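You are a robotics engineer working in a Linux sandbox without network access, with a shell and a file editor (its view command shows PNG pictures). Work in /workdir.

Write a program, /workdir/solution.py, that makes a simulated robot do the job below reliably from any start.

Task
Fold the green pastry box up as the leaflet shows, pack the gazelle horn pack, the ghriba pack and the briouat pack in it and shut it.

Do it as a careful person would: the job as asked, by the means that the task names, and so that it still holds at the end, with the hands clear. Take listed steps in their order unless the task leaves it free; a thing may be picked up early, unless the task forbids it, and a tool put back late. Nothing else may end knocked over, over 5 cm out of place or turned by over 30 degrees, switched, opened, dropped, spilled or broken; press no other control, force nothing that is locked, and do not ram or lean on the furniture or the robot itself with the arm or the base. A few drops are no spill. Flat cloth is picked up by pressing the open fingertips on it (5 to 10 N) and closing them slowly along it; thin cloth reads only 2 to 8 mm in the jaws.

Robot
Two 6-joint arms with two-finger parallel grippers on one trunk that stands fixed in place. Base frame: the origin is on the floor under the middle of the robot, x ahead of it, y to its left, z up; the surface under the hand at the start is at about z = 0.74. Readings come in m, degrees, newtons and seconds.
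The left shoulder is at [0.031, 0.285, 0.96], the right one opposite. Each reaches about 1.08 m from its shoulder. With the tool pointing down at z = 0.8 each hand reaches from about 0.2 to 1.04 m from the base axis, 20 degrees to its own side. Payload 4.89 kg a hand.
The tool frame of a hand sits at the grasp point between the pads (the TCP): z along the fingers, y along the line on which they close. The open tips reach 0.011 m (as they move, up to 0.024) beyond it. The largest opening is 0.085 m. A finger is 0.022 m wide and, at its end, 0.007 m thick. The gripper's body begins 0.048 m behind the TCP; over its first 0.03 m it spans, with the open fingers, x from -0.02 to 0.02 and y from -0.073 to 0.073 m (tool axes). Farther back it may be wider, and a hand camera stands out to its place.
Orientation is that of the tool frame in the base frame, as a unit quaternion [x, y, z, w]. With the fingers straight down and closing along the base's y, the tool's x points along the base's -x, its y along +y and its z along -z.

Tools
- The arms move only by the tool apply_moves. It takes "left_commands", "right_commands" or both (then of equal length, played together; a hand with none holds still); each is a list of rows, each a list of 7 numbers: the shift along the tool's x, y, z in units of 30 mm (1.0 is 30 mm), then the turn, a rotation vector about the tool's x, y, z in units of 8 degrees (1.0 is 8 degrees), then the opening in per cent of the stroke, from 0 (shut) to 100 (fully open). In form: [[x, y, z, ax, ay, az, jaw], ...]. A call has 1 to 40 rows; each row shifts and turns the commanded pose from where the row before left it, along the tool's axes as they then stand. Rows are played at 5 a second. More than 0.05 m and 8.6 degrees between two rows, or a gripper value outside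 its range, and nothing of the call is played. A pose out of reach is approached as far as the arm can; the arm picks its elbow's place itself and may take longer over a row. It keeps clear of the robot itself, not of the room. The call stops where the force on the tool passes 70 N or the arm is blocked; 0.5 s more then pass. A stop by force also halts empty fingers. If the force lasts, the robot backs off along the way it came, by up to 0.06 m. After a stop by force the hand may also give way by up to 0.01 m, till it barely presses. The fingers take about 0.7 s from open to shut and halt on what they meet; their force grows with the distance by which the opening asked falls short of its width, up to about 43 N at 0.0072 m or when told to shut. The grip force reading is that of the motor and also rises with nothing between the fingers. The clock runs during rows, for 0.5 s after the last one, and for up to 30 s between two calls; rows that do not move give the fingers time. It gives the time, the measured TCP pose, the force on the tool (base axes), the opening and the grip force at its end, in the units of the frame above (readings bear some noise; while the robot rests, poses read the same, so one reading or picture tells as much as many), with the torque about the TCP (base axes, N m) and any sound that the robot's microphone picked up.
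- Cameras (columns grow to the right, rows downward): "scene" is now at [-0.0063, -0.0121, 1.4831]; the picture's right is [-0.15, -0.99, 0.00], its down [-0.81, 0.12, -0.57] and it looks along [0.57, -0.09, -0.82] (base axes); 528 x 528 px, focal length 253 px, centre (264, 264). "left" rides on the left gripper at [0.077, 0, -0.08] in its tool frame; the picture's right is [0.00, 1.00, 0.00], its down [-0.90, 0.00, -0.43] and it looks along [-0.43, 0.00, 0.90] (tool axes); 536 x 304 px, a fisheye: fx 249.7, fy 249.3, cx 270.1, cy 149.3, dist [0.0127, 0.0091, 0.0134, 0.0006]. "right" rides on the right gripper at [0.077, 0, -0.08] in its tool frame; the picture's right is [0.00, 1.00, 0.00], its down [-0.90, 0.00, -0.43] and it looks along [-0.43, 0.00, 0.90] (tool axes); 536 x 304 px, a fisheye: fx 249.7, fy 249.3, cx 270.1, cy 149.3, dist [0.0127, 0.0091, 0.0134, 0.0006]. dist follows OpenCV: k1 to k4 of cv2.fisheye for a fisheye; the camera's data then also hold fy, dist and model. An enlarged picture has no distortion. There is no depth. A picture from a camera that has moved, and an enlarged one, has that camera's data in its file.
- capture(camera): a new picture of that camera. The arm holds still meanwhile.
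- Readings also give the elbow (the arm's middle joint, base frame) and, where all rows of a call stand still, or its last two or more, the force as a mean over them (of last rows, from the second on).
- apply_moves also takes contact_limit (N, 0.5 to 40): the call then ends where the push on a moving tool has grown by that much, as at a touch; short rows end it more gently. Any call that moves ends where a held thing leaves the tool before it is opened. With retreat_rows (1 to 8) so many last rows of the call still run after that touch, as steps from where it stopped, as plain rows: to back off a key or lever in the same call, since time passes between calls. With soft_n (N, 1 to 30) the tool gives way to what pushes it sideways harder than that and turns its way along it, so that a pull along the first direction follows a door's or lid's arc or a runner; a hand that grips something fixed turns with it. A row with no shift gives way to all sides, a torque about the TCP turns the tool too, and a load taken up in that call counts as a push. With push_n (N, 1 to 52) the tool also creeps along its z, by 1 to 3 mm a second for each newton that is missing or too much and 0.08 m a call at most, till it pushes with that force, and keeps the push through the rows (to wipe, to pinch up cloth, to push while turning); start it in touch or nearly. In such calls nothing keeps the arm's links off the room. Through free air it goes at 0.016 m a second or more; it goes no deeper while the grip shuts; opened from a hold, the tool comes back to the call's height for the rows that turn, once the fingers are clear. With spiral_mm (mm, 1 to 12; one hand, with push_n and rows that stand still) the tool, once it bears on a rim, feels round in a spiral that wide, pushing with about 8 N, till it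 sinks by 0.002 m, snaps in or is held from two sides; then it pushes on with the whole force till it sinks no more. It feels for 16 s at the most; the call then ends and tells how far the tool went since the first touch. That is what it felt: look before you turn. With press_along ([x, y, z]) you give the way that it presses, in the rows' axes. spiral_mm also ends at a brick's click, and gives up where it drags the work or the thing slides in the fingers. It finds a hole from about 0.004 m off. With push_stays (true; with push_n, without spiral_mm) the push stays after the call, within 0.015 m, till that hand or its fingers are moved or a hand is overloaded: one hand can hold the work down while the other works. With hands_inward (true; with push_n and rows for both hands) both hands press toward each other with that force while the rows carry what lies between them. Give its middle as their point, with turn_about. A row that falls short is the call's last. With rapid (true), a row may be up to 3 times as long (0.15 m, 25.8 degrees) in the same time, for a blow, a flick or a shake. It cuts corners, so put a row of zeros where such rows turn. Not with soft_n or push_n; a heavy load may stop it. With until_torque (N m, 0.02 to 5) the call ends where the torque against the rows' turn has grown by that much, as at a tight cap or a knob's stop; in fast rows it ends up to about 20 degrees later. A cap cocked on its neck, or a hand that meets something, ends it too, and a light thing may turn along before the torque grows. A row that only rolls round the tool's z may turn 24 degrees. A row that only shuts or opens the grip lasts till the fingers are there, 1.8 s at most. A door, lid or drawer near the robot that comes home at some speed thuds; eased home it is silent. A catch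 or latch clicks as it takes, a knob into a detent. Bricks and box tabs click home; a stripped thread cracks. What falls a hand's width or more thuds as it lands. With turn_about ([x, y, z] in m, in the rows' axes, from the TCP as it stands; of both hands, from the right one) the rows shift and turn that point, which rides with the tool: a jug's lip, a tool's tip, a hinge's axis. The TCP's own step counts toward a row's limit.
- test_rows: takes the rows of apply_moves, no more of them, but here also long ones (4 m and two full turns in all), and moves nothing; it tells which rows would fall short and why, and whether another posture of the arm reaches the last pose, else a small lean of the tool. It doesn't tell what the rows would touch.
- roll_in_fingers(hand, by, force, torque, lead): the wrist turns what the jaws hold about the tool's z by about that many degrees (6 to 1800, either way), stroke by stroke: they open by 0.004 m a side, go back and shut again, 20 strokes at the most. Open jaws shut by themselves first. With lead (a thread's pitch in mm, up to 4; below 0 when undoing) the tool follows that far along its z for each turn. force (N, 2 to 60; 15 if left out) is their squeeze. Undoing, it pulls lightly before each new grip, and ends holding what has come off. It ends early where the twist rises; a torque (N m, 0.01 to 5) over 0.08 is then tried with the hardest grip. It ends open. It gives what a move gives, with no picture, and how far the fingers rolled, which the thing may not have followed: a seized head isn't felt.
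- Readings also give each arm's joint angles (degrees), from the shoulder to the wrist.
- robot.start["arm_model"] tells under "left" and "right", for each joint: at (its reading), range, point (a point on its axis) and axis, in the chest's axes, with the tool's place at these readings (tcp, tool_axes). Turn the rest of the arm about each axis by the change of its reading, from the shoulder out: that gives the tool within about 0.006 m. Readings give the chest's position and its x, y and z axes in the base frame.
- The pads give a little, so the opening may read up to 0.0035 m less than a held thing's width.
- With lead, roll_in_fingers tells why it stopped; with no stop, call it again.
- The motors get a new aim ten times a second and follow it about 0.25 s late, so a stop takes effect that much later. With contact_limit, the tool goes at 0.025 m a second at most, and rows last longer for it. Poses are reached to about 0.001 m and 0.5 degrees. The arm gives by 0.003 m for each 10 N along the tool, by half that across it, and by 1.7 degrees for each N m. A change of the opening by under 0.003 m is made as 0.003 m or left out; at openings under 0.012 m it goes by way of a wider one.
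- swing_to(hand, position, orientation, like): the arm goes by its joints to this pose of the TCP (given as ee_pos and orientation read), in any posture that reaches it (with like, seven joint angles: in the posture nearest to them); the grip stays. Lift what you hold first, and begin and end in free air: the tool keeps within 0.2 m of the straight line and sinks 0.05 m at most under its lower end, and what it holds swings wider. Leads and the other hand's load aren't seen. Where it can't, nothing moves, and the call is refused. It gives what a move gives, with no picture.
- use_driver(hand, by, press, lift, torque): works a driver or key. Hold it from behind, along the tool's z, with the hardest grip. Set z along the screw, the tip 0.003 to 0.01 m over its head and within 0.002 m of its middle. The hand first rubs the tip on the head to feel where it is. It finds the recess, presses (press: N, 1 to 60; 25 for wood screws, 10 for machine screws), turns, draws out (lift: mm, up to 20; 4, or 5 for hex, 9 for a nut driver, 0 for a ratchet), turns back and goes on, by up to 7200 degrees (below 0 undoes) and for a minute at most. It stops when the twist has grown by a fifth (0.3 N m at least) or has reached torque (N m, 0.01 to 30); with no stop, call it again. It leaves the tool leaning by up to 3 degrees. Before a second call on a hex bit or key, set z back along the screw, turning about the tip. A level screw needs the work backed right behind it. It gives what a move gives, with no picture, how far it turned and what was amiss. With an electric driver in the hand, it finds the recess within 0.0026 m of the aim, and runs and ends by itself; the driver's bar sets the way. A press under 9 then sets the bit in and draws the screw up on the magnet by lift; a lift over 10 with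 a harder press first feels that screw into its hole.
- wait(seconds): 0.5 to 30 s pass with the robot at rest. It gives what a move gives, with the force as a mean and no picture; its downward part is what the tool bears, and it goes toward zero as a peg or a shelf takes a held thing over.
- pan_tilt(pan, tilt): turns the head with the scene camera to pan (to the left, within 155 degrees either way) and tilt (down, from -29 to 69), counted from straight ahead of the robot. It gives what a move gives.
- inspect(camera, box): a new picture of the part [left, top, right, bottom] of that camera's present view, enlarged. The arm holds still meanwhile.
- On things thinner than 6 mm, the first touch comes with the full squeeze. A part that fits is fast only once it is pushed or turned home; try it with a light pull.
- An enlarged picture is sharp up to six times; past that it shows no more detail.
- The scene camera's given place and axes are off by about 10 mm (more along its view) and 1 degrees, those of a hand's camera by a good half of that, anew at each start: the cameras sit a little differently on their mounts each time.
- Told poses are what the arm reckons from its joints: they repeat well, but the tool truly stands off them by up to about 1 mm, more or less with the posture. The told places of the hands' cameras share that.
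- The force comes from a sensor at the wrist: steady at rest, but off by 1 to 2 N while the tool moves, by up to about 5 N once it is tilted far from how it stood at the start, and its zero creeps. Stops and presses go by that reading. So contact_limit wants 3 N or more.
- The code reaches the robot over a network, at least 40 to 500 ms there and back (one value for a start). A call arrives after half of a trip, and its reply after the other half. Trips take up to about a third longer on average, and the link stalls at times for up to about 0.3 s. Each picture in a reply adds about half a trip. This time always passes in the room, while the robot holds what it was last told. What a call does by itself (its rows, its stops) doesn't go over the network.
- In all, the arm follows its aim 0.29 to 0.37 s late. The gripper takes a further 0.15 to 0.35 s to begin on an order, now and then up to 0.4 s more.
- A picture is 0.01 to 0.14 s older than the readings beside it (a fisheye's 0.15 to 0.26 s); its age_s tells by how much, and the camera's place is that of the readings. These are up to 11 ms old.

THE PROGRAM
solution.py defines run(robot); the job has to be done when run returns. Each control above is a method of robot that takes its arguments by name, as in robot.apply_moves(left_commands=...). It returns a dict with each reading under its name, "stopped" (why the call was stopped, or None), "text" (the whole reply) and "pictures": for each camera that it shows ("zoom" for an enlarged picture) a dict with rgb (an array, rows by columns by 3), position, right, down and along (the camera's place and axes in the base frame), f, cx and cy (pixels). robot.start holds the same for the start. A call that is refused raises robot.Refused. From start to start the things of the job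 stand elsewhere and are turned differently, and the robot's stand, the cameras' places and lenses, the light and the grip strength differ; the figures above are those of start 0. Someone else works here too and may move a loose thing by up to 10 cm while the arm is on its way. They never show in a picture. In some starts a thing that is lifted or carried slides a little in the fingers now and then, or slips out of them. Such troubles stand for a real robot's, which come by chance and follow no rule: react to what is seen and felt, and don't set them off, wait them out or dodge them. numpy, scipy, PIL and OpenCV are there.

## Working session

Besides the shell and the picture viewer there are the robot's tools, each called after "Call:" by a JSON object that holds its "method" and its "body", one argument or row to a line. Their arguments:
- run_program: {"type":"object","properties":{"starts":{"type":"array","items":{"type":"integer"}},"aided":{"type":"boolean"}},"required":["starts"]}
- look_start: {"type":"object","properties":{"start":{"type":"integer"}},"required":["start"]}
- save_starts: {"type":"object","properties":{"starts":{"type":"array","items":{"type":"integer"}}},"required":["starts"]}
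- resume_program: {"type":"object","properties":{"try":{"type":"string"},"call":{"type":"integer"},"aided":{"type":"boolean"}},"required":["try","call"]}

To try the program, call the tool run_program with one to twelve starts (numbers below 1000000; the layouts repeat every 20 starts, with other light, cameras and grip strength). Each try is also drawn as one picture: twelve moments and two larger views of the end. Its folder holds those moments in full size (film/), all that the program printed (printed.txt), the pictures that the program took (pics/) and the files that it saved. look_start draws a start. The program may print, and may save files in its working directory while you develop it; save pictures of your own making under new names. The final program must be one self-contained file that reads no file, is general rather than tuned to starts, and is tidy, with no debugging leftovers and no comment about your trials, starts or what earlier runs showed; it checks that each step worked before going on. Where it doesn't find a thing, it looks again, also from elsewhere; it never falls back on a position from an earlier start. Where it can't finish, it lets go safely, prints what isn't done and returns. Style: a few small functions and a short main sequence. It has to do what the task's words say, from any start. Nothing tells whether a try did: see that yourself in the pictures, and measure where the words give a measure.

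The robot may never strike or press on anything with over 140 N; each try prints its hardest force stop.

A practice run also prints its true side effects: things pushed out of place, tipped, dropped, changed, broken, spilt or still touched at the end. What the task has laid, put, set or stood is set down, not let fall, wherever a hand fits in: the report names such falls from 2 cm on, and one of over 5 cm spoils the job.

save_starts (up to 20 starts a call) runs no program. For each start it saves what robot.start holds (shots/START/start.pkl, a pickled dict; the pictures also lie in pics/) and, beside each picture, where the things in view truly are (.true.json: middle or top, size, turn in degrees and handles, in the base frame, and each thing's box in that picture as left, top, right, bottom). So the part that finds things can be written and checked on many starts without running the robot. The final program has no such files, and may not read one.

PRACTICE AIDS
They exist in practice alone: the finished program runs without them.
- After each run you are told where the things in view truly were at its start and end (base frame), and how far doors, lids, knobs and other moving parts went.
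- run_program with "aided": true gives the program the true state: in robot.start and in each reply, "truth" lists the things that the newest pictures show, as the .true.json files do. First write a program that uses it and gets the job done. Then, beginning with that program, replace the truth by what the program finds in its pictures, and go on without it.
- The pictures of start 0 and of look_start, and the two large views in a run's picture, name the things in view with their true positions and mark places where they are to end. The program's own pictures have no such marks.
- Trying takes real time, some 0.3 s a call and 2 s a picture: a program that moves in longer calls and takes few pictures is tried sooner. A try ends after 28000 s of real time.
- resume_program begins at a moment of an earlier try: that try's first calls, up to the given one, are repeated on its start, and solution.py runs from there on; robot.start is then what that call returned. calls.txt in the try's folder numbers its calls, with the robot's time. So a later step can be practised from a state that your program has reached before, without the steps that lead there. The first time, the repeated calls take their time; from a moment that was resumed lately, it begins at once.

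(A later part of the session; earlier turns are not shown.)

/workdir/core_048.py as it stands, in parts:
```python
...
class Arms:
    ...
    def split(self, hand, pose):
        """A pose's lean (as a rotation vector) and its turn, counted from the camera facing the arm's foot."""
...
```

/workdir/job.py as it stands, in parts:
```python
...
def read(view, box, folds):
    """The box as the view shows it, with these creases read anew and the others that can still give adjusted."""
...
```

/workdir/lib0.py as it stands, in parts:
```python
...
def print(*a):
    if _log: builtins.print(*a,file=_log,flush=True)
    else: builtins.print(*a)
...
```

```bash
cd /workdir && sed -n 1,330p job.py
```

```text
from sight import *
from scipy.optimize import linear_sum_assignment

SLOTS = dict(zip(PASTRIES, (43, -43, 0)))
PACK_GRIP = attitude(0, 15, 0)
FINGER_SIDE = (-11, 0, 0)
HINGE = np.array([0, 59, 54.5])
CRADLE = 36
CREASES = ('front', 'back', *[(name, s) for name in ('back ear', 'front ear', 'outer', 'wing') for s in (1, -1)], 'lid', 'flap')


class Unfinished(Exception):
    """A step of the job could not be done."""


def locked_by(s):
    """The creases that stand square once the side wall on the right (1) or the left (-1) is rolled over."""
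    return ['front', *[(name, s) for name in ('front ear', 'back ear', 'outer', 'rim', 'inner')]]


def states_of(fold):
    """The states that a crease may be found in, with those that go along with it; first the one aimed at."""
    name, s = (fold, 0) if isinstance(fold, str) else fold
    if name in ('front', 'back'):
        walls = [{fold: a, (name + ' ear', 1): -13 * (a > 60), (name + ' ear', -1): -13 * (a > 60), 'floor': 0}
                 for a in (87, *range(0, 105, 2))]
        return walls + [{**wall, 'floor': wall[fold]} for wall in walls if name == 'back' and 3 < wall[fold] < 30]
    if name == 'outer':
        chains = [(a, 0, 0) for a in range(0, 56, 2)] + [(a, b, c) for a in range(42, 70, 4) for b, c in ((25, 8), (50, 20), (50, 62))]
        return [dict.fromkeys(locked_by(s)[1:], 90), *[{fold: a, ('rim', s): b, ('inner', s): c} for a, b, c in chains]]
    if name == 'lid':
        return [{'lid': a, 'flap': flap} for a in range(90, -1, -2) for flap in ((100 - a / 8, 25) if a > 66 else (25, 40, 55))]
    if name == 'flap':
        return [{fold: a} for a in (42, *range(-6, 52, 3))]
    return [{fold: a} for a in (88, *range(-18, 111, 3))]


def read(view, box, folds):
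    """The box as the view shows it, with these creases read anew and the others that can still give adjusted."""
    for fold in folds:
        box = scan(view, box, states_of(fold))
    locked = [name for s in (1, -1) if box['outer', s] > 80 for name in locked_by(s)] + ['back'] * int(box['flap'] > 15)
    box = box.changed(dict.fromkeys(locked, 90))
    return fit(view, box, [name for name in NAMES if name in folds or abs(box[name]) > 3 and name not in locked], (10, 6, 3))


class Job:
    """The robot, and what it knows of the table, the box and the packs."""

    def __init__(self, robot):
        self.robot, self.arms = robot, Arms(robot)
        self.errors = dict.fromkeys(('scene', *HANDS), np.zeros(6))
        self.box = Box({'x': 600, 'y': 0, 'yaw': 0})
        self.scene = self.table = None
        self.stations, self.packed = [], []

    def view(self, camera):
        return View(self.robot.capture(camera=camera)['pictures'][camera], self.errors[camera])

    def overlook(self, pan=0):
        self.robot.pan_tilt(pan=pan, tilt=56)
        self.arms.wait(1)
        self.scene = self.view('scene')

    def zoom(self, points, margin=14):
        pixels = self.scene.project(np.vstack(points))
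        centre, half = (pixels.max(0) + pixels.min(0)) / 2, max(np.ptp(pixels, axis=0).max() / 2 + margin, 44)
        part = np.clip(np.r_[centre - half, centre + half], 0, len(self.scene.rgb))
        return View(self.robot.inspect(camera='scene', box=[int(v) for v in part])['pictures']['zoom'], self.errors['scene'])

    def measure(self, box, folds):
        """The box as it is seen about where it is expected, with these creases read anew, and how well it fits."""
        view = self.zoom([p for fold in folds for state in states_of(fold)[::3] for p in box.changed(state).outlines()] + box.outlines())
        hoped = box.changed(item for fold in folds for item in states_of(fold)[0].items())
        seen = [read(view, start, folds) for start in (fit(view, hoped), read(view, box, folds))]
        return max(((agreement(view, box), box) for box in seen), key=lambda rated: rated[0])

    def look(self, *folds):
        """Measure the box anew; if it is not as expected, search for it and read all its creases, from other angles too."""
        sure, box = self.measure(self.box, folds)
        worked = tuple(fold for fold in CREASES if fold in folds or abs(self.box[fold]) > 8)
        for pan, creases in ((0, folds), (0, worked), (15, worked), (-15, worked)):
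            if sure < .8:
                self.overlook(pan)
                sure, box = max((sure, box), self.measure(search(self.scene, box), creases), key=lambda rated: rated[0])
        if sure < .5:
            raise Unfinished('the box cannot be made out')
        self.box = box

    def check_box(self):
        """With a hand over the box: it must still stand where it was measured."""
        view = self.zoom(self.box.outlines())
        seen = fit(view, self.box, reaches=(10, 4))
        if np.linalg.norm(seen.o - self.box.o) > 4 or abs(seen.yaw - self.box.yaw) > 2 or agreement(view, seen) < .4:
            raise Trouble('the box has moved')

    def approach(self, hand, pose, height):
        first = all(aim.p[2] > PARKED - 10 for aim in self.arms.aim.values())
        self.arms.travel(TABLE + height, **{hand: pose})
        if first:
            self.check_box()

    def loose_packs(self):
        """The frames, by kind, of the packs that lie on the table."""
        kinds = [kind for kind in PASTRIES if kind not in self.packed]
        for pan in (0, 15, -15):
            self.overlook(pan)
            packs, costs = [], []
            for near in spot_packs(self.scene, self.table):
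                view = self.zoom([near.o])
                pack = fit_pack(view, near)
                if pack and not self.in_box(pack) and all(np.linalg.norm(pack.o - other.o) > 40 for other in packs):
                    packs.append(pack)
                    costs.append([unlikeness(view, pack)[kind] for kind in kinds])
            if len(packs) >= len(kinds):
                break
        return {kinds[j]: packs[i] for i, j in zip(*linear_sum_assignment(np.reshape(costs, (len(packs), len(kinds)))))}

    def in_box(self, pack):
        return self.box['outer', 1] > 80 and np.all(abs(self.box.local(pack.o)[:2]) < 100)

    def count_packed(self):
        """How many packs' worth of the box's floor is covered."""
        top = Top(self.zoom(self.box.outlines()), self.box.o, (400, 400), 2, 16)
        x, y, _ = np.moveaxis(self.box.local(top.points), -1, 0)
        return np.mean(top.green[(abs(x) < 85) & (abs(y - 10) < 22)] < .06) * 170 / PACK[0]

    def step(self, what, done, action, *folds, tries=5):
        """Repeat the action, with the box at its station, till the pictures show that it is done."""
        for attempt in range(tries):
            if done():
                return
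            try:
                if self.stations and self.box['lid'] < 15 and not stands_at(self.box, self.stations[0]):
                    carry_box(self)
                action(attempt)
                self.arms.park()
            except (Trouble, self.robot.Refused) as trouble:
                print(f'{what}: {trouble}')
                self.arms.retreat()
            self.look(*folds)
        if not done():
            raise Unfinished(what)

    def fold(self, what, fold, least, action, *args):
        self.step(what, lambda: self.box[fold] >= least, lambda attempt: action(self, attempt, *args), fold)


def survey(job):
    """Find the blank, set the three cameras right on it, and measure the table."""
    job.arms.park()
    for pan in (0, 0, 15, -15):
        job.overlook(pan)
        job.box = search(job.scene, job.box)
        views = [('scene', job.zoom(job.box.outlines()))]
        for hand in HANDS:
            for camera in np.array([70, 225]) * SIDE[hand]:
                over = job.box.point((0, 70, 220)) + 40 * heading(camera)
                job.arms.travel(over[2], **{hand: Pose(over, attitude(camera), 85)})
                job.arms.wait(.5)
                views.append((hand, job.view(hand)))
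            job.arms.park(hand)
        box, errors = calibrate(views, job.box)
        if min(agreement(view, box) for _, view in views) > .6:
            job.box, job.errors = box, errors
            job.overlook()
            job.table = Table(job.scene)
            job.look()
            return
    raise Unfinished('the cameras do not agree on the blank')


def stations_on(table):
    """Where the box is worked on: side-on for its back wall, then with its front to the robot."""
    return [Frame(min(max(600, table.edge + 160), table.foot(-150, -10) - 220), -80, 0),
            Frame(max(min(580, table.foot(-280, 280) - 260), table.edge + 110), 0, -90)]


def stands_at(box, station):
    return np.linalg.norm(box.o - station.o) < 30 and abs(wrap(box.yaw - station.yaw)) < 8


def way_to(box, station, table):
    """The box's places on its way to a station, drawn back wherever it would come near the leaflet."""
    turn, way = wrap(station.yaw - box.yaw), []
    count = int(max(abs(turn) / 5, np.linalg.norm(station.o - box.o) / 15)) + 1
    for i in range(1, count + 1):
        x, y, _ = box.o + (station.o - box.o) * i / count
        there = box.changed({'x': x, 'y': y, 'yaw': box.yaw + turn * i / count})
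        excess = max(x_ - np.interp(y_, table.top.y, table.back) for x_, y_, _ in np.vstack(there.outlines())) + 8
        way.append(there.changed({'x': x - np.clip(excess, 0, 30 * i)}))
    return way


def rectangle(frame, x0, x1, y0, y1):
    return np.array([frame.point((x, y, 0)) for x, y in ((x0, y0), (x1, y0), (x1, y1), (x0, y1))])


def room_needed(job):
    """For each place on the table, its distance from what the box and the hands are going to sweep."""
    box = job.box
    areas = [rectangle(box, -30, 90, -185, 0), rectangle(job.stations[-1], -290, 290, -150, 150)]
    if len(job.stations) > 1:
        areas.append(rectangle(job.stations[0], -85, 5, 0, 460))
    for station in job.stations:
        way = way_to(box, station, job.table)
        areas += [outline for there in way for outline in there.outlines()]
        box = way[-1].changed({'front': 90, 'back': 90})
    return job.table.top.clearance(job.table.top.paint(areas) > 0)


def make_room(job):
    """Move aside the packs that lie in the way."""
    places, room = job.table.top.points, room_needed(job)
    for _ in range(6):
        packs = list(job.loose_packs().values())
        in_way = [p for p in packs if room[np.all(abs(p.local(places)[..., :2]) < (48, 25), -1)].min() < 8]
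        if not in_way:
            return
        pack = in_way[0]
        free = (room > 65) & (job.table.top.clearance(~job.table.bare) > 60)
        free &= np.hypot(places[..., 0] - 60, abs(places[..., 1]) - 420) > 390
        for other in packs:
            free &= (np.linalg.norm(places - other.o, axis=-1) > 125) | (other is pack)
        if not free.any():
            return
        spot = min(places[free], key=lambda p: np.linalg.norm(p - pack.o))
        try:
            hand, pack = pick_up(job, pack)
            goal = Frame(*spot[:2], max(range(90, 271, 10), key=lambda yaw: ease(hand, [grip_on(Frame(*spot[:2], yaw), 9)])))
            job.arms.travel(0, **{hand: grip_on(goal, 36)})
            set_down(job.arms, hand, goal, 9, 68)
            job.arms.withdraw(hand, 50 * UP)
            job.arms.park(hand)
        except Trouble as trouble:
            print(f'moving a pack aside: {trouble}')
            job.arms.retreat()


def grip_on(pack, height, gap=39):
    return pack.pose((0, 0, height), PACK_GRIP, gap)


def pick_up(job, pack):
    """Take a pack by its long sides and lift it a little; gives the hand, and the pack's frame as it is held."""
    arms = job.arms
    options = [(hand, Frame(*pack.o[:2], pack.yaw + turn)) for hand in HANDS for turn in (0, 180)]
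    hand, pack = max(options, key=lambda o: min(ease(o[0], [grip_on(o[1], 9)]), 60) + o[1].o[1] * SIDE[o[0]] / 8)
    arms.travel(TABLE + 130, **{hand: grip_on(pack, 70, 85)})
    arms.wait(.5)
    pack = fit_pack(job.view(hand), pack)
    if pack is None:
        raise Trouble('the pack has moved')
    arms.go(hand, grip_on(pack, 32, 70))
    if arms.go(hand, grip_on(pack, 9, 70), step=5, contact_limit=8):
        raise Trouble('the fingers came down on something')
    arms.jaws(hand, 39)
    if not arms.holds_pack(hand):
        raise Trouble('the fingers missed the pack')
    arms.go(hand, grip_on(pack, 36), step=15)
    return hand, pack


def set_down(arms, hand, place, height, gap):
    arms.go(hand, grip_on(place, height), step=5, contact_limit=6)
    arms.jaws(hand, gap)


def hold(job, hand, point, attitude_, newtons, gap, height=140):
    """Press the card onto the table with this hand."""
    job.approach(hand, job.box.pose((*point, 45), attitude_, gap), height)
    job.arms.shift(hand, -28 * UP, step=15)
    job.arms.press(hand, -UP, newtons, 11)
    if job.arms.force(hand)[2] < newtons / 2:
        raise Trouble('the holding hand found no hold')


def behind(box, hinge, out, into, radius, angle, R):
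    """Shut fingers behind a panel that has turned by `angle` from the way `out` toward the way `into`."""
    (c, s, _), out, into = heading(angle), np.asarray(out, float), np.asarray(into, float)
    along, face = out * c + into * s, into * c - out * s
    return box.pose(hinge + radius * along - (HALF_CARD + 11 * abs(face @ R[:, 0]) + 6.5 * abs(face @ R[:, 1])) * face, R)


def span(start, end, step=8):
    return np.linspace(start, end, int(abs(end - start) / step) + 2)


def mirrored(s, degrees):
    return degrees if s > 0 else 180 - degrees


def prise_front(arms, hand, box, x, newtons):
    """Lift the front wall's cut edge off the table by friction; tells whether it stayed on the finger."""
    out = -box.R[:, 1]
    arms.travel(TABLE + 90, **{hand: box.pose((x, -118, 6), attitude(-90), 0, FINGER_SIDE)})
    arms.shift(hand, -7 * UP, step=1.5)
    arms.press(hand, -out, newtons, 12)
    start = arms.aim[hand]
    arms.go(hand, *[start.moved((53 * s + HALF_CARD) * UP - (55 - 53 * c) * out) for c, s, _ in map(heading, (13, 26, 39, 52))], step=45)
    stayed = arms.force(hand) @ out > 4
    arms.withdraw(hand, 31 * out)
    return stayed


def draw_nearer(job, hand):
    """Press on the flat blank and slide it toward the robot."""
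    hold(job, hand, (0, -30), attitude(180 - job.box.yaw), 12, 0)
    at = job.arms.aim[hand]
    job.arms.go(hand, at.moved((-110, 0, 0)), step=8, push_n=12, press_along=list(at.R.T @ -UP))
    job.arms.let_go(hand)


def raise_front(job, attempt):
    arms, box = job.arms, job.box

    def reach(holder, worker, x):
        working = [box.pose((x, y, 15), attitude(-90, lean, -90)) for y, lean in ((-118, 0), (-140, 30))]
        return min(ease(holder, [box.pose((x, 12, 45), attitude(90, 28, 90))]), ease(worker, working), 15)
    plans = [(*hands, x) for hands in (HANDS, HANDS[::-1]) for x in (28, -28, 45, -45)]
    plans.sort(key=lambda plan: -reach(*plan) - 20 * SIDE[plan[0]] * box.R[0, 0])
    if reach(*plans[0]) < -2 and box['x'] > 580:
        return draw_nearer(job, plans[0][0])
    holder, worker, x = plans[attempt % 2]
    hold(job, holder, (x, 12), attitude(90, 28, 90), 42, 40)
    arms.shift(holder, -6 * box.R[:, 1], step=1)
    if box['front'] < 19 and not any(prise_front(arms, worker, box, x, newtons) for newtons in (18, 20, 22)):
        raise Trouble('the edge slid off the finger')
    peak = 151 + 2 * attempt
```

```bash
cd /workdir && sed -n '331,$p' job.py
```

```text
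    def at(angle):
        radius = np.interp(angle, (60, 125, peak), (42, 47, 40))
        return behind(box, (x + np.sign(x) * 4, -59, HALF_CARD), (0, -1, 0), UP, radius, angle, attitude(-90, 30, -90))
    arms.travel(TABLE + 50, **{worker: at(28).moved(-32 * box.R[:, 1])})
    arms.go(worker, *map(at, span(28, peak)), step=12)
    arms.wait(25)
    arms.go(worker, *map(at, span(peak, 70, 12)))
    arms.withdraw(worker, box.R @ (0, -25, 50))
    arms.let_go(holder)


def pinch_front(job, hand, x, R, height):
    """Take the upright front wall between the fingertips."""
    job.approach(hand, job.box.pose((x, -61, 68), R, 44), 130)
    job.arms.go(hand, job.box.pose((x, -61, height), R, 44), step=20)
    if job.arms.jaws(hand, 0) < 1:
        raise Trouble('the fingers missed the front wall')


def carry_box(job):
    """Take the box by its front wall and slide it to its station."""
    make_room(job)
    job.look()
    arms, way = job.arms, way_to(job.box, job.stations[0], job.table)

    def path(hand, x, camera):
        return [there.pose((x, -61, 29), attitude(camera)) for there in [job.box, *way]]
    options = [(hand, x, camera) for hand in HANDS for x, camera in ((45, 180), (-45, 0))]
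    hand, x, camera = max(options, key=lambda option: ease(option[0], path(*option)))
    pinch_front(job, hand, x, attitude(camera), 27)
    arms.go(hand, *path(hand, x, camera), step=30)
    job.box = way[-1]
    arms.shift(hand, -2 * UP)
    arms.jaws(hand, 45)
    arms.withdraw(hand, 50 * UP)
    arms.park(hand)
    job.look()
    if not stands_at(job.box, job.stations[0]):
        raise Trouble('the box slid in the fingers')


def crease_back(job):
    """Hold the back wall down and lift the floor, so that wall and lid keep off the table afterwards."""
    arms, box = job.arms, job.box
    pinch_front(job, 'right', 45, attitude(180), 17)
    hold(job, 'left', (0, 95), attitude(90, 35, 90), 25, 70)
    start, hinge, front, axis = arms.aim['right'], box.point((0, 59, HALF_CARD)), box.point((0, -59, HALF_CARD)), -box.R[:, 0]

    def at(angle):
        turn = rot(axis, .35 * angle)
        return Pose(hinge + rot(axis, angle) @ (front - hinge) + turn @ (start.p - front), turn @ start.R, 0)
    arms.go('right', *map(at, span(0, 47)), *map(at, span(47, 25)))
    arms.let_go('left')
    arms.park('left')
    arms.go('right', *map(at, span(25, 0)))
    arms.jaws('right', 45)
    arms.withdraw('right', 50 * UP)


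def raise_back(job, attempt):
    arms, box, peak = job.arms, job.box, 149 + 2 * attempt
    if box['back'] < 10:
        return crease_back(job)

    def at(radius, angle):
        R = attitude(90, np.interp(angle, (70, 130), (52, 28)), 90)
        return behind(box, (-40, 59, HALF_CARD), (0, 1, 0), UP, radius, angle, R)

    def arc(radius, *angles):
        return [at(radius, t) for a, b in zip(angles, angles[1:]) for t in span(a, b)]
    hold(job, 'right', (-155, -15), attitude(180, 28, 180), 30, 50)
    arms.travel(TABLE + 90, left=at(185, 12).moved(45 * box.R[:, 1]))
    arms.go('left', *arc(185, 12, 80, 17), *arc(128, 17, 135, 55), step=30)
    arms.go('left', *arc(47, 50, 125), *map(at, np.linspace(47, 40, 5), np.linspace(125, peak, 5)), step=15)
    arms.wait(25)
    arms.go('left', *arc(45, peak, 65))
    arms.withdraw('left', box.R @ (0, 70, 50))
    arms.let_go('right')


def hands_for(s):
    """The hand that holds and the hand that works, for the box's right side (1) or its left side (-1)."""
    return HANDS[::s]


def sweep_in(job, hand, s, fold, hinge, radius, start, peak, height):
    """Fold an ear or a wing inward past the upright and hold it there, so that it springs back to square."""
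    arms, box = job.arms, job.box
    parent = NAMES.index(PANELS[fold][0])
    R, t = (part[parent] for part in box.placings())
    hinge, into = box.local(R @ (*hinge, 0) + t), R[:, 2] @ box.R

    def at(angle):
        camera, lean, toward = (-105, 30, -5) if fold[0] == 'front ear' else (-80, 40, np.interp(angle, (30, 130), (10, -30)))
        return behind(box, hinge, (s, 0, 0), into, radius, angle, attitude(mirrored(s, camera), lean, mirrored(s, toward)))
    arms.travel(TABLE + height, **{hand: at(start).moved(50 * s * box.R[:, 0])})
    arms.go(hand, *map(at, span(start, peak, 11)), step=15)
    arms.wait(15)
    arms.go(hand, *map(at, span(peak, 60, 18)), at(60).moved(box.R @ (45 * s, 0, 15)))


def fold_ears(job, attempt, s):
    holder, worker = hands_for(s)
    hold(job, holder, (-175 * s, 0), attitude(mirrored(s, 180), 20, mirrored(s, 180)), 30, 66)
    for ear, y in (('back ear', 73), ('front ear', -73)):
        if job.box[ear, s] < 75:
            sweep_in(job, worker, s, (ear, s), (95 * s, y), 38, -42, 148 + 3 * attempt, 120)
    job.arms.let_go(holder)


def crease_side(job, s):
    """Tip the box onto this side's outer wall, so that the wall keeps off the table afterwards."""
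    arms, box, hand = job.arms, job.box, hands_for(s)[1]
    R = attitude(mirrored(s, 0), 20, mirrored(s, 180))
    job.approach(hand, box.pose((50 * s, -61, 68), R, 40), 130)
    arms.go(hand, box.pose((70 * s, -60, 16), R, 40), step=20)
    if arms.jaws(hand, 0) < 1:
        raise Trouble('the fingers missed the front wall')
    start, hinge = arms.aim[hand], box.point((98.3 * s, 0, HALF_CARD))

    def at(angle):
        turn = rot(box.R[:, 1] * s, angle)
        return Pose(hinge + turn @ (start.p - hinge) + min(angle / 5, 4) * UP, turn @ start.R, 0)
    arms.go(hand, *map(at, span(0, 58)), *map(at, span(58, 0)))
    arms.jaws(hand, 40)
    arms.withdraw(hand, -60 * start.R[:, 2])


def across_side(box, s, x, z, lean, gap, finger=1):
    """The hand over a side wall, with the tip of its inner (1) or outer (-1) finger at this point."""
    R = attitude(-90, lean, mirrored(s, 0))
    return box.pose(np.array([x * s, 0, z]) + finger * R[:, 1] * np.sign(R[0, 1] * s) * gap / 2, R, gap)


def roll_side(job, attempt, s):
    """Raise the outer wall and roll the inner wall over the ears."""
    arms, box, (holder, worker) = job.arms, job.box, hands_for(s)
    if box['outer', s] < 10:
        return crease_side(job, s)

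    def raising(angle, radius, *hand):
        c, n, _ = heading(angle)
        return across_side(box, s, 98.3 + radius * c + HALF_CARD * n, HALF_CARD + radius * n - HALF_CARD * c, *hand)

    def rolling(angle):
        (c, n, _), radius = heading(angle), np.interp(angle, (150, 180, 212, 225, 240), (17, 13, 13, 30, 48))
        x, z = 97 + radius * c + 3 * n, 55 + radius * n - 3 * c
        lean, outside = np.interp(angle, (215, 240), (40, 12)), np.interp(angle, (130, 190), (106, 100))
        return across_side(box, s, x, z, lean, (outside - x) / np.cos(np.radians(lean)) * (angle > 110))
    hold(job, holder, (-18 * s, -6), attitude(mirrored(s, 180), 30, mirrored(s, 180)), 25, 16)
    if box['rim', s] < 30:
        path = [raising(a, np.interp(a, (35, 80), (95, 70)), np.interp(a, (40, 90), (45, 40)), 0) for a in span(6, 90, 10)]
        path += map(rolling, span(90, 212))
        arms.travel(TABLE + 110, **{worker: path[0].moved(45 * s * box.R[:, 0])})
    else:
        path = [across_side(box, s, 146, 24, 20, 85, -1), *[raising(a, 42, 20, 85, -1) for a in span(42, 89)],
                *[across_side(box, s, 102, 42, 20, gap, -1) for gap in (75, 65, 55, 45, 36)], *map(rolling, span(190, 212))]
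        arms.travel(TABLE + 130, **{worker: path[0].moved(60 * UP)})
    arms.go(worker, *path, step=12, brushing=True)
    arms.wait(12)
    arms.go(worker, *map(rolling, span(212, 240, 5)), across_side(box, s, 73, 9, 0, 27), step=12, brushing=True)
    lock_side(arms, worker, box, s)
    arms.let_go(holder)


def lock_side(arms, hand, box, s):
    """Pinch the inner wall against the outer one, then press on the rim till both tabs have clicked home."""
    astride, arms.clicks = box.pose((94 * s, 0, 8), attitude(-90), 18), 0
    with contextlib.suppress(Trouble):
        arms.go(hand, astride, step=5, brushing=True)
    for gap in (0, 12, 20):
        with contextlib.suppress(Trouble):
            arms.jaws(hand, gap)
    arms.shift(hand, 77 * UP, step=15, brushing=True)
    arms.jaws(hand, 0)
    arms.go(hand, box.pose((93 * s, 0, 63), attitude(-90)))
    for newtons in (25, 35):
        arms.press(hand, -UP, newtons, 14)
        if arms.clicks >= 2:
            break
    arms.wait(8)
    arms.withdraw(hand, 40 * UP)


def on_lid(box, x, y):
    """A point of the lid's plane, given as on the flat blank, in the box's frame."""
    return box.local(box.place(np.array([[x, y, 0.]]), [NAMES.index('lid')])[0])


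def fold_wing(job, attempt, s):
    arms, box, (holder, worker) = job.arms, job.box, hands_for(s)
    R = attitude(mirrored(s, 180), 15, mirrored(s, 180))
    job.approach(holder, box.pose(on_lid(box, -25 * s, 284), R, 50), 270)
    arms.go(holder, box.pose(on_lid(box, -10 * s, 211), R, 50))
    if arms.jaws(holder, 0) < 1:
        raise Trouble('the fingers missed the lid')
    sweep_in(job, worker, s, ('wing', s), (87 * s, 181), 30, -30, 155 + 3 * attempt, 160)
    arms.jaws(holder, 45)
    arms.withdraw(holder, -75 * arms.aim[holder].R[:, 2])


def fold_flap(job, attempt):
    arms, box, peak = job.arms, job.box, 76
    hold(job, 'left', (-15, -24), attitude(200, 24, 225), 22, 0, 160)
    crease = on_lid(box, 40, 226.6)

    def at(angle, radius=7, gap=0):
        R = attitude(0, angle, -90)
        return box.pose(crease - radius * R[:, 2], R, gap)
    start = max(box['flap'], 0)
    arms.travel(PARKED, right=at(start, 60, 45))
    arms.go('right', at(start, 7, 45))
    if arms.jaws('right', 0) < 1:
        raise Trouble('the fingers missed the flap')
    arms.go('right', *map(at, span(start, peak)))
    arms.wait(12)
    arms.go('right', *map(at, span(peak, 40)))
    arms.jaws('right', 30)
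    arms.go('right', at(40, 70, 30))
    arms.park('right')
    arms.let_go('left')


def in_box(box, x, y=4):
    """The frame of a pack that lies across the box."""
    return Frame(*box.point((x, y, 0))[:2], box.yaw - 90)


def spread_packs(job, hand):
    """Push the two outer packs apart, so that the third fits between them with the fingers."""
    arms, middle = job.arms, in_box(job.box, 0)
    job.approach(hand, grip_on(in_box(job.box, 0, -20), 75, 0), 130)
    arms.go(hand, grip_on(middle, 40, 0), step=20)
    if not arms.go(hand, grip_on(middle, 11, 0), step=5, contact_limit=5):
        arms.go(hand, *[grip_on(middle, 11, gap) for gap in (15, 25, 31, 37)])
        arms.jaws(hand, 25)
    arms.go(hand, grip_on(middle, 40, 25), grip_on(in_box(job.box, 0, -20), 80, 25), step=20)
    arms.park(hand)


def pack_in(job, kind):
    arms, box, x = job.arms, job.box, SLOTS[kind]
    if x == 0:
        spread_packs(job, 'right')
    pack = job.loose_packs().get(kind)
    if pack is None:
        raise Trouble('it is not to be seen')
    hand, pack = pick_up(job, pack)
    beside = np.copysign(250, box.local(pack.o)[0])
    arms.travel(0, **{hand: grip_on(in_box(box, beside, -40), 36)})
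    job.check_box()
    arms.go(hand, *[grip_on(in_box(box, *p), 75) for p in ((beside * .75, -65), (x, -65), (x, 4))], step=25)
    arms.go(hand, grip_on(in_box(box, x), 40), step=20)
    set_down(arms, hand, in_box(box, x), 12.5 if x else 18.5, 50)
    arms.go(hand, grip_on(in_box(box, x), 40, 50), grip_on(in_box(box, x, -20), 90, 50), step=20)


def leaning(degrees):
    """In the box's frame, the way up, leant over toward the front."""
    return rot('x', degrees) @ UP


def on_lid_top(fold, back):
    """With the lid shut by `fold` degrees, the point of its top that lies `back` from the flap's crease."""
    return HINGE + (114.6 - back) * leaning(fold) + HALF_CARD * leaning(fold - 90)


def on_flap(fold, tuck, radius):
    return HINGE + 114.6 * leaning(fold) + radius * leaning(fold + tuck) + HALF_CARD * leaning(fold + tuck - 90)


def by_finger(box, tip, which, lean, gap):
    """The hand over the lid, with the tip of its front (1) or rear (-1) finger at this point."""
    return box.pose(tip - which * gap / 2 * leaning(90 + lean), attitude(0, lean, -90), gap)


def cradling(box, fold, tuck, gap):
    """The front fingertip holds the flap tucked in, and the rear one lies on the lid."""
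    tip = on_flap(fold, tuck, 30)
    depth = (on_lid_top(fold, 0) - tip) @ leaning(fold - 90)
    return by_finger(box, tip, 1, fold - np.degrees(np.arccos(depth / gap)), gap)


def backstop(box, x, y):
    return box.pose((x, y, 30), attitude(180, 25, 90))


def cradle_flap(job):
    """Tuck the flap under with one fingertip and close the other onto the lid; gives the gap between them."""
    arms, box = job.arms, job.box

    def tucking(tuck, gap=60):
        tip = on_flap(np.interp(tuck, (35, 63), (0, 4)), tuck, np.interp(tuck, (60, 105), (34, 30)))
        return by_finger(box, tip, 1, -28, gap)
    job.approach('right', tucking(15).moved(30 * UP), 280)
    arms.go('right', *map(tucking, span(15, 105)), *[tucking(105, gap) for gap in (52, 44, CRADLE)], step=10, brushing=True)
    return arms.measured('right').gap


def shut_lid(job, attempt):
    """Cradle the flap's crease between the fingers, and swing the lid down till the flap is in the box."""
    arms, gap = job.arms, cradle_flap(job)
    arms.go('right', *[cradling(job.box, fold, 106, gap).with_gap(CRADLE) for fold in span(4, 40, 4)], step=10, brushing=True)
    box = Frame(*job.box.point((0, -2, 0))[:2], job.box.yaw)
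    arms.travel(TABLE + 60, left=backstop(box, -230, 110))
    arms.go('left', backstop(box, 0, 110))
    arms.go('left', backstop(box, 0, 67.5), step=8, brushing=True)
    path = [cradling(box, fold, np.interp(fold, (40, 58), (106, 120)), gap) for fold in span(40, 71, 3)]
    path += [by_finger(box, on_lid_top(fold, 36), -1, np.interp(fold, (71, 78, 88), (32, 15, -5)), gap) for fold in span(73, 88, 2)]
    arms.go('right', *[pose.with_gap(CRADLE) for pose in path], step=4, brushing=True)
    arms.press('right', -UP, 8, 10)
    arms.wait(20)
    arms.withdraw('right', 60 * UP)
    arms.go('left', backstop(box, 0, 110).moved(30 * UP), brushing=True)


SIDES = {1: 'right', -1: 'left'}


def fold_walls(job):
    job.stations = stations_on(job.table)
    make_room(job)
    stations, job.stations = job.stations, []
    job.look()
    job.fold('raising the front wall', 'front', 81, raise_front)
    job.stations = stations
    job.fold('raising the back wall', 'back', 80, raise_back)
    job.stations.pop(0)


def fold_sides(job):
    for s, side in SIDES.items():
        ears = ('back ear', s), ('front ear', s)
        job.step(f'folding in the {side} ears', lambda: min(job.box[ear] for ear in ears) >= 75,
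                 lambda attempt: fold_ears(job, attempt, s), *ears)
    for s, side in SIDES.items():
        job.fold(f'rolling the {side} wall over', ('outer', s), 83, roll_side, s)


def fold_lid_edges(job):
    for s, side in SIDES.items():
        job.fold(f'folding the {side} wing', ('wing', s), 85, fold_wing, s)
    job.fold('folding the flap', 'flap', 25, fold_flap)


def fill(job):
    for kind in list(SLOTS)[len(job.packed):]:
        job.step(f'packing the {kind}', lambda: job.count_packed() > len(job.packed) + .5, lambda _: pack_in(job, kind))
        job.packed.append(kind)


def close(job):
    job.step('shutting the lid', lambda: job.box['lid'] >= 86, lambda attempt: shut_lid(job, attempt), 'lid', tries=3)


def run(robot):
    job = Job(robot)
    stages = [survey, fold_walls, fold_sides, fold_lid_edges, fill, close]
    try:
        while stages:
            stages[0](job)
            stages.pop(0)
        print('The box is folded, packed and shut.')
    except (Unfinished, Trouble, robot.Refused) as reason:
        print(f'Stopped: {reason}. Not done:', ', '.join(stage.__name__.replace('_', ' ') for stage in stages))
        with contextlib.suppress(Trouble, robot.Refused):
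            job.arms.retreat()
```

```bash
cd /workdir; cat harness.py; ls
```

```text
"""Dev wrapper: logs truth vs. vision, saves named pictures, pickles the state at each step for resumes."""
import os,sys,pickle,time,traceback,glob,builtins
import job as J, core
from dev import log,ang,tframe,np,Image
from job import *
SHORT={'floor':'F','front':'FW','back':'BW','lid':'L','flap':'TF','front ear':'FE','back ear':'BE','wing':'LW','outer':'OW','rim':'WT','inner':'IW'}
def short(n): return SHORT[n] if isinstance(n,str) else 'RL'[n[1]<0]+SHORT[n[0]]
_trace=open('trace.txt','a') if 'runs' in os.getcwd() else None
class Proxy:
    def __init__(s,r,n=0): s.r,s.n,s.truth,s.start,s.Refused,s.pic,s.t,s.T=r,n,[],r.start,r.Refused,None,0,{}
    def __getattr__(s,k):
        f=getattr(s.r,k)
        def call(**kw):
            s.n+=1; r=f(**kw); s.t=r.get('t',s.t)
            if 'left_ee_pos' in r: builtins.print(s.n,k[:5],'t%.0f'%s.t,*['%s %s F%s g%.1f'%(h[0],np.round(np.array(r[h+'_ee_pos'])*1000,1),np.round(r[h+'_ft_force'],1),r[h+'_grip_width']*1000) for h in HANDS if h+'_commands' in kw or k=='wait' or r[h+'_ee_pos'][2]<.99],r.get('stopped') or '',*[l for l in r['text'].split('\n') if l.startswith('heard') or 'out of reach' in l],file=_trace,flush=True)
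            if r.get('pictures'): s.truth=r.get('truth',[]); s.last=list(r['pictures'].values())[0]; s.pic=s.last['rgb']
            if r.get('stopped') and 'contact_limit' not in kw and 'held thing' not in r['stopped']: log('   STOP',s.n,r['stopped'][:110])
            h=[l for l in r.get('text','').split('\n') if l.startswith('heard')]
            if h and ('thud' in h[0] or 'crack' in h[0]): log('   ',s.n,h[0])
            return r
        return call
def tangles(T): return {''.join(w[0] for w in t['name'].replace('green pastry box','').split()).upper():t['now'] for t in T if 'now' in t}
def compare(job,folds=()):
    P=job.robot; b=job.box; o='(%.0f,%.0f,%.1f)'%(b['x'],b['y'],b['yaw']); A={}
    if any(t['name']=='green pastry box' for t in P.truth):
        f=tframe(P.truth); d=(b.o-f.o)@f.R; o+=' err %.1f %.1f %.1f'%(d[0],d[1],wrap(b.yaw-f.yaw)); A=tangles(P.truth)
    for n in NAMES:
        t=A.get(short(n))
        if n in folds or n=='floor' and b[n] or (t is not None and abs(t-b[n])>4): o+=' %s=%.0f'%(short(n),b[n])+('' if t is None else '/%.0f'%t)
    return o
count=[0]; T0=time.time()
def snap(job,name):
    Image.fromarray(job.robot.pic).save('%02d_%s.png'%(count[0],name)); count[0]+=1
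def install(VERBOSE=False):
    look,check,step,measure,loose,cnt=Job.look,Job.check_box,Job.step,Job.measure,Job.loose_packs,Job.count_packed
    def measure2(job,box,folds):
        r=measure(job,box,folds); pickle.dump((job.robot.last,job.errors['scene'],box.values,folds,job.robot.truth),open('meas_%03d.pkl'%job.robot.n,'wb'))
        job.sure=r[0]
        if r[0]<.8: log('   measure %.2f'%r[0],job.robot.n,ang(job.robot.truth)); snap(job,'lost')
        return r
    def look2(job,*folds):
        look(job,*folds)
        if folds or VERBOSE: log(' %d t%.0f r%.0f a%.2f'%(job.robot.n,job.robot.t,time.time()-T0,job.sure),compare(job,folds)); snap(job,'_'.join(map(short,folds)))
    def check2(job):
        try: check(job)
        except Trouble: log('   check',job.robot.n,compare(job)); snap(job,'moved'); raise
    def step2(job,what,done,action,*folds,**k):
        def action2(attempt):
            return action(attempt)
        save(job,what); log(what.split(' ',1)[1].replace('the ',''),'@',job.robot.n); step(job,what,done,action,*folds,**k)
    def loose2(job):
        r=loose(job); log('   packs',*['%s(%.0f,%.0f)'%(k[:3],*p.o[:2]) for k,p in r.items()]); return r
    def cnt2(job):
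        r=cnt(job); T=job.robot.truth
        log('   count %.2f'%r,*['%s%s y%.0f t%s'%(t['name'][:3],job.box.local(np.array(t['centre'])*1000).round(),(t['yaw']-job.box.yaw+90)%180-90,t.get('tilt')) for t in T if t['name'].endswith('pack') and abs(job.box.local(np.array(t['centre'])*1000)[0])<100]); return r
    Job.look,Job.check_box,Job.step,Job.measure,Job.loose_packs,Job.count_packed=look2,check2,step2,measure2,loose2,cnt2
    J.print=lambda *a: (log('  >',*[str(x)[:150] for x in a]),builtins.print(*[str(x)[:100] for x in a]))
def watch(name,parts=('L','TF','BW','FW'),cut=None):
    fn=getattr(J,name)
    def fn2(job,*a):
        go=job.arms.go
        def go2(hand,*p,**k):
            if cut and len(p)>cut and 'push_n' not in k:
                for a in range(0,len(p),cut): go2(hand,*p[a:a+cut],**k)
                return
            r=go(hand,*p,**k); job.zoom([job.box.point((x,y,z)) for x in(-110,110) for y,z in((-90,0),(60,200))]); A=tangles(job.robot.truth); snap(job,'w'); off=job.box.local(tframe(job.robot.truth).o)[:2].round() if any(t['name']=='green pastry box' for t in job.robot.truth) else ''
            log('   w',job.robot.n,hand[0],job.box.local(job.arms.tip(hand)).round(),(job.arms.force(hand)@job.box.R).round(),'g%.1f'%job.arms.measured(hand).gap,'touch'*r,off,*['%s=%.0f'%(k,A[k]) for k in parts if k in A]); return r
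        job.arms.go=go2
        try: return fn(job,*a)
        finally: del job.arms.go
    setattr(J,name,fn2)
def save(job,what):
    pickle.dump({k:v for k,v in job.__dict__.items() if k not in('robot','arms')},open('state_%03d.pkl'%job.robot.n,'wb'))
def restore(robot,run,n,state=None):
    robot.start={**robot.start,**robot.wait(seconds=.5)}
    job=Job(Proxy(robot,n+1)); job.__dict__.update(pickle.load(open(glob.glob('/workdir/runs/%s*/state_%03d.pkl'%(run,state or n))[0],'rb'))); return job
def guard(fn):
    def run(robot):
        try: fn(robot)
        except Exception: log('\n'.join([l.strip()[-70:] for l in traceback.format_exc().split('\n') if l.startswith('  File')][-5:]+traceback.format_exc().split('\n')[-2:]))
    return run
def full(VERBOSE=False):
    install(VERBOSE); return guard(lambda robot: J.run(Proxy(robot)))
def resumed(run,n,stage,VERBOSE=False,last='close',state=None,folds=None,**values):
    install(VERBOSE)
    def go(robot):
        job=restore(robot,run,n,state); names=['fold_walls','fold_sides','fold_lid_edges','fill','close']; job.box=job.box.changed(values)
        if folds: job.look(*folds)
        for s in names[names.index(stage):names.index(last)+1]: getattr(J,s)(job)
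        log('END',job.robot.n,ang(job.robot.truth))
    return guard(go)
__pycache__
brief.sh
calls.sh
core.py
core_048.py
dev.py
geo.py
harness.py
job.py
lib0.py
mont.py
pics
rect.py
runs
shots
show.sh
sight.py
sight_048.py
solution.py
start0
steps.py
steps_047.py
sum.sh
t_a.py
t_b.py
t_cal.py
t_fit.py
t_meas.py
t_reach.py
t_tab.py
vis.py
```

```bash
cd /workdir && cat > unused.py <<'E'
import ast,re,sys
src=open(sys.argv[1]).read(); t=ast.parse(src)
names=set()
for n in ast.walk(t):
    if isinstance(n,(ast.FunctionDef,ast.ClassDef)): names.add(n.name)
    if isinstance(n,ast.Name) and isinstance(n.ctx,ast.Store): names.add(n.id)
    if isinstance(n,ast.Attribute) and isinstance(n.ctx,ast.Store): names.add(n.attr)
    if isinstance(n,ast.arg): names.add(n.arg)
print('once:',[n for n in sorted(names) if len(re.findall(r'\b%s\b'%n,src))<2])
for f in ast.walk(t):
    if isinstance(f,ast.FunctionDef):
        loads={n.id for n in ast.walk(f) if isinstance(n,ast.Name) and isinstance(n.ctx,ast.Load)}
        st={n.id for n in ast.walk(f) if isinstance(n,ast.Name) and isinstance(n.ctx,ast.Store)}|{a.arg for a in f.args.args}
        u=[n for n in st-loads if n not in('_','self')]
        if u: print(f.name,u)
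print('no doc:',[f.name for f in ast.walk(t) if isinstance(f,(ast.FunctionDef,ast.ClassDef)) and not ast.get_docstring(f) and f.end_lineno-f.lineno>5])
print('long:',[(i+1,len(l)) for i,l in enumerate(src.split('\n')) if len(l)>120])
print('big:',[(f.name,f.end_lineno-f.lineno+1) for f in ast.walk(t) if isinstance(f,ast.FunctionDef) and f.end_lineno-f.lineno>22])
E
cat core.py sight.py job.py > /tmp/all.py; python3 unused.py /tmp/all.py; grep -h "count" runs/064_*/log.txt | awk 'NF>10' | tail -14 | cut -c1-200
```

```text
once: ['__getitem__']
roll_side ['attempt']
fold_flap ['attempt']
shut_lid ['attempt']
path ['hand']
no doc: ['Pose', 'Frame', 'Arms', 'raise_front', 'raise_back', 'fold_ears', 'fold_wing', 'fold_flap', 'pack_in', 'fold_walls', 'fold_sides', 'run', '__init__', 'project', '__init__', 'measure', '__init__', '__init__']
long: [(107, 125), (258, 124), (264, 123), (406, 121), (468, 142), (602, 128), (622, 135), (625, 128), (637, 125), (662, 125), (666, 137), (672, 124), (823, 125), (875, 122), (893, 137), (970, 126), (1017, 126), (1018, 123), (1075, 123), (1080, 124), (1219, 124), (1226, 126), (1232, 132)]
big: [('make_room', 26), ('raise_front', 26), ('roll_side', 29)]
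   count 1.95 gaz[43. -0. 12.] y-1 t0 ghr[-43.   1.  12.] y-1 t0
   count 2.93 gaz[57. -1. 12.] y0 t0 ghr[-57.  -1.  12.] y0 t0 bri[ 0. -0. 12.] y-1 t0
   count 1.96 gaz[43.  2. 12.] y0 t0 ghr[-43.   1.  12.] y-1 t0
   count 1.96 gaz[43.  2. 12.] y0 t0 ghr[-43.   1.  12.] y-1 t0
   count 2.96 gaz[57.  1. 12.] y0 t0 ghr[-56.   1.  12.] y-1 t0 bri[-0.  1. 12.] y-1 t0
   count 1.95 gaz[43.  0. 12.] y-0 t0 ghr[-42.   0.  12.] y1 t0
   count 1.95 gaz[43.  0. 12.] y-0 t0 ghr[-42.   0.  12.] y1 t0
   count 2.92 gaz[58.  0. 12.] y-0 t0 ghr[-57.   0.  12.] y1 t0 bri[ 1. -1. 12.] y1 t0
   count 1.96 gaz[42.  2. 12.] y0 t0 ghr[-43.   1.  12.] y0 t0
   count 1.96 gaz[42.  2. 12.] y0 t0 ghr[-43.   1.  12.] y0 t0
   count 2.90 gaz[55.  0. 12.] y-1 t0 ghr[-55.   1.  12.] y1 t0 bri[ 0.  3. 12.] y0 t0
   count 1.95 gaz[42. -1. 12.] y-1 t0 ghr[-42.  -1.  12.] y1 t0
   count 1.95 gaz[42. -1. 12.] y-1 t0 ghr[-42.  -1.  12.] y1 t0
   count 2.92 gaz[55. -2. 12.] y-1 t0 ghr[-55.  -1.  12.] y0 t0 bri[ 0. -1. 12.] y0 t0
```

```bash
cd /workdir && grep -l "thud\|held thing" runs/06*/log.txt runs/05*/log.txt 2>/dev/null; grep -h "packing the\|moving a pack" runs/0[56]*/log.txt | cut -c1-170 | sort | uniq -c | sort -rn | head -20
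```

```text
runs/064_start11/log.txt
runs/050_start18/log.txt
runs/051_start18/log.txt
runs/053_start10/log.txt
runs/053_start15/log.txt
runs/053_start4/log.txt
runs/054_start18/log.txt
      2   > moving a pack aside: the pack has moved
      1 packing the ghriba pack @ 385
      1 packing the gazelle horn pack @ 350
      1 packing the briouat pack @ 412
      1   > packing the ghriba pack: the pack has moved
      1   > packing the ghriba pack: stopped in row 8 (left hand): the held thing left the tool; the commanded pose is now the measured one
      1   > packing the ghriba pack: stopped in row 3 (left hand): the held thing left the tool; the commanded pose is now the measured one
      1   > packing the gazelle horn pack: the pack has moved
      1   > packing the gazelle horn pack: stopped in row 3 (right hand): the held thing left the tool; the commanded pose is now the measured one
      1   > moving a pack aside: the fingers missed the pack
      1   > moving a pack aside: stopped in row 7 (left hand): the held thing left the tool; the commanded pose is now the measured one
```

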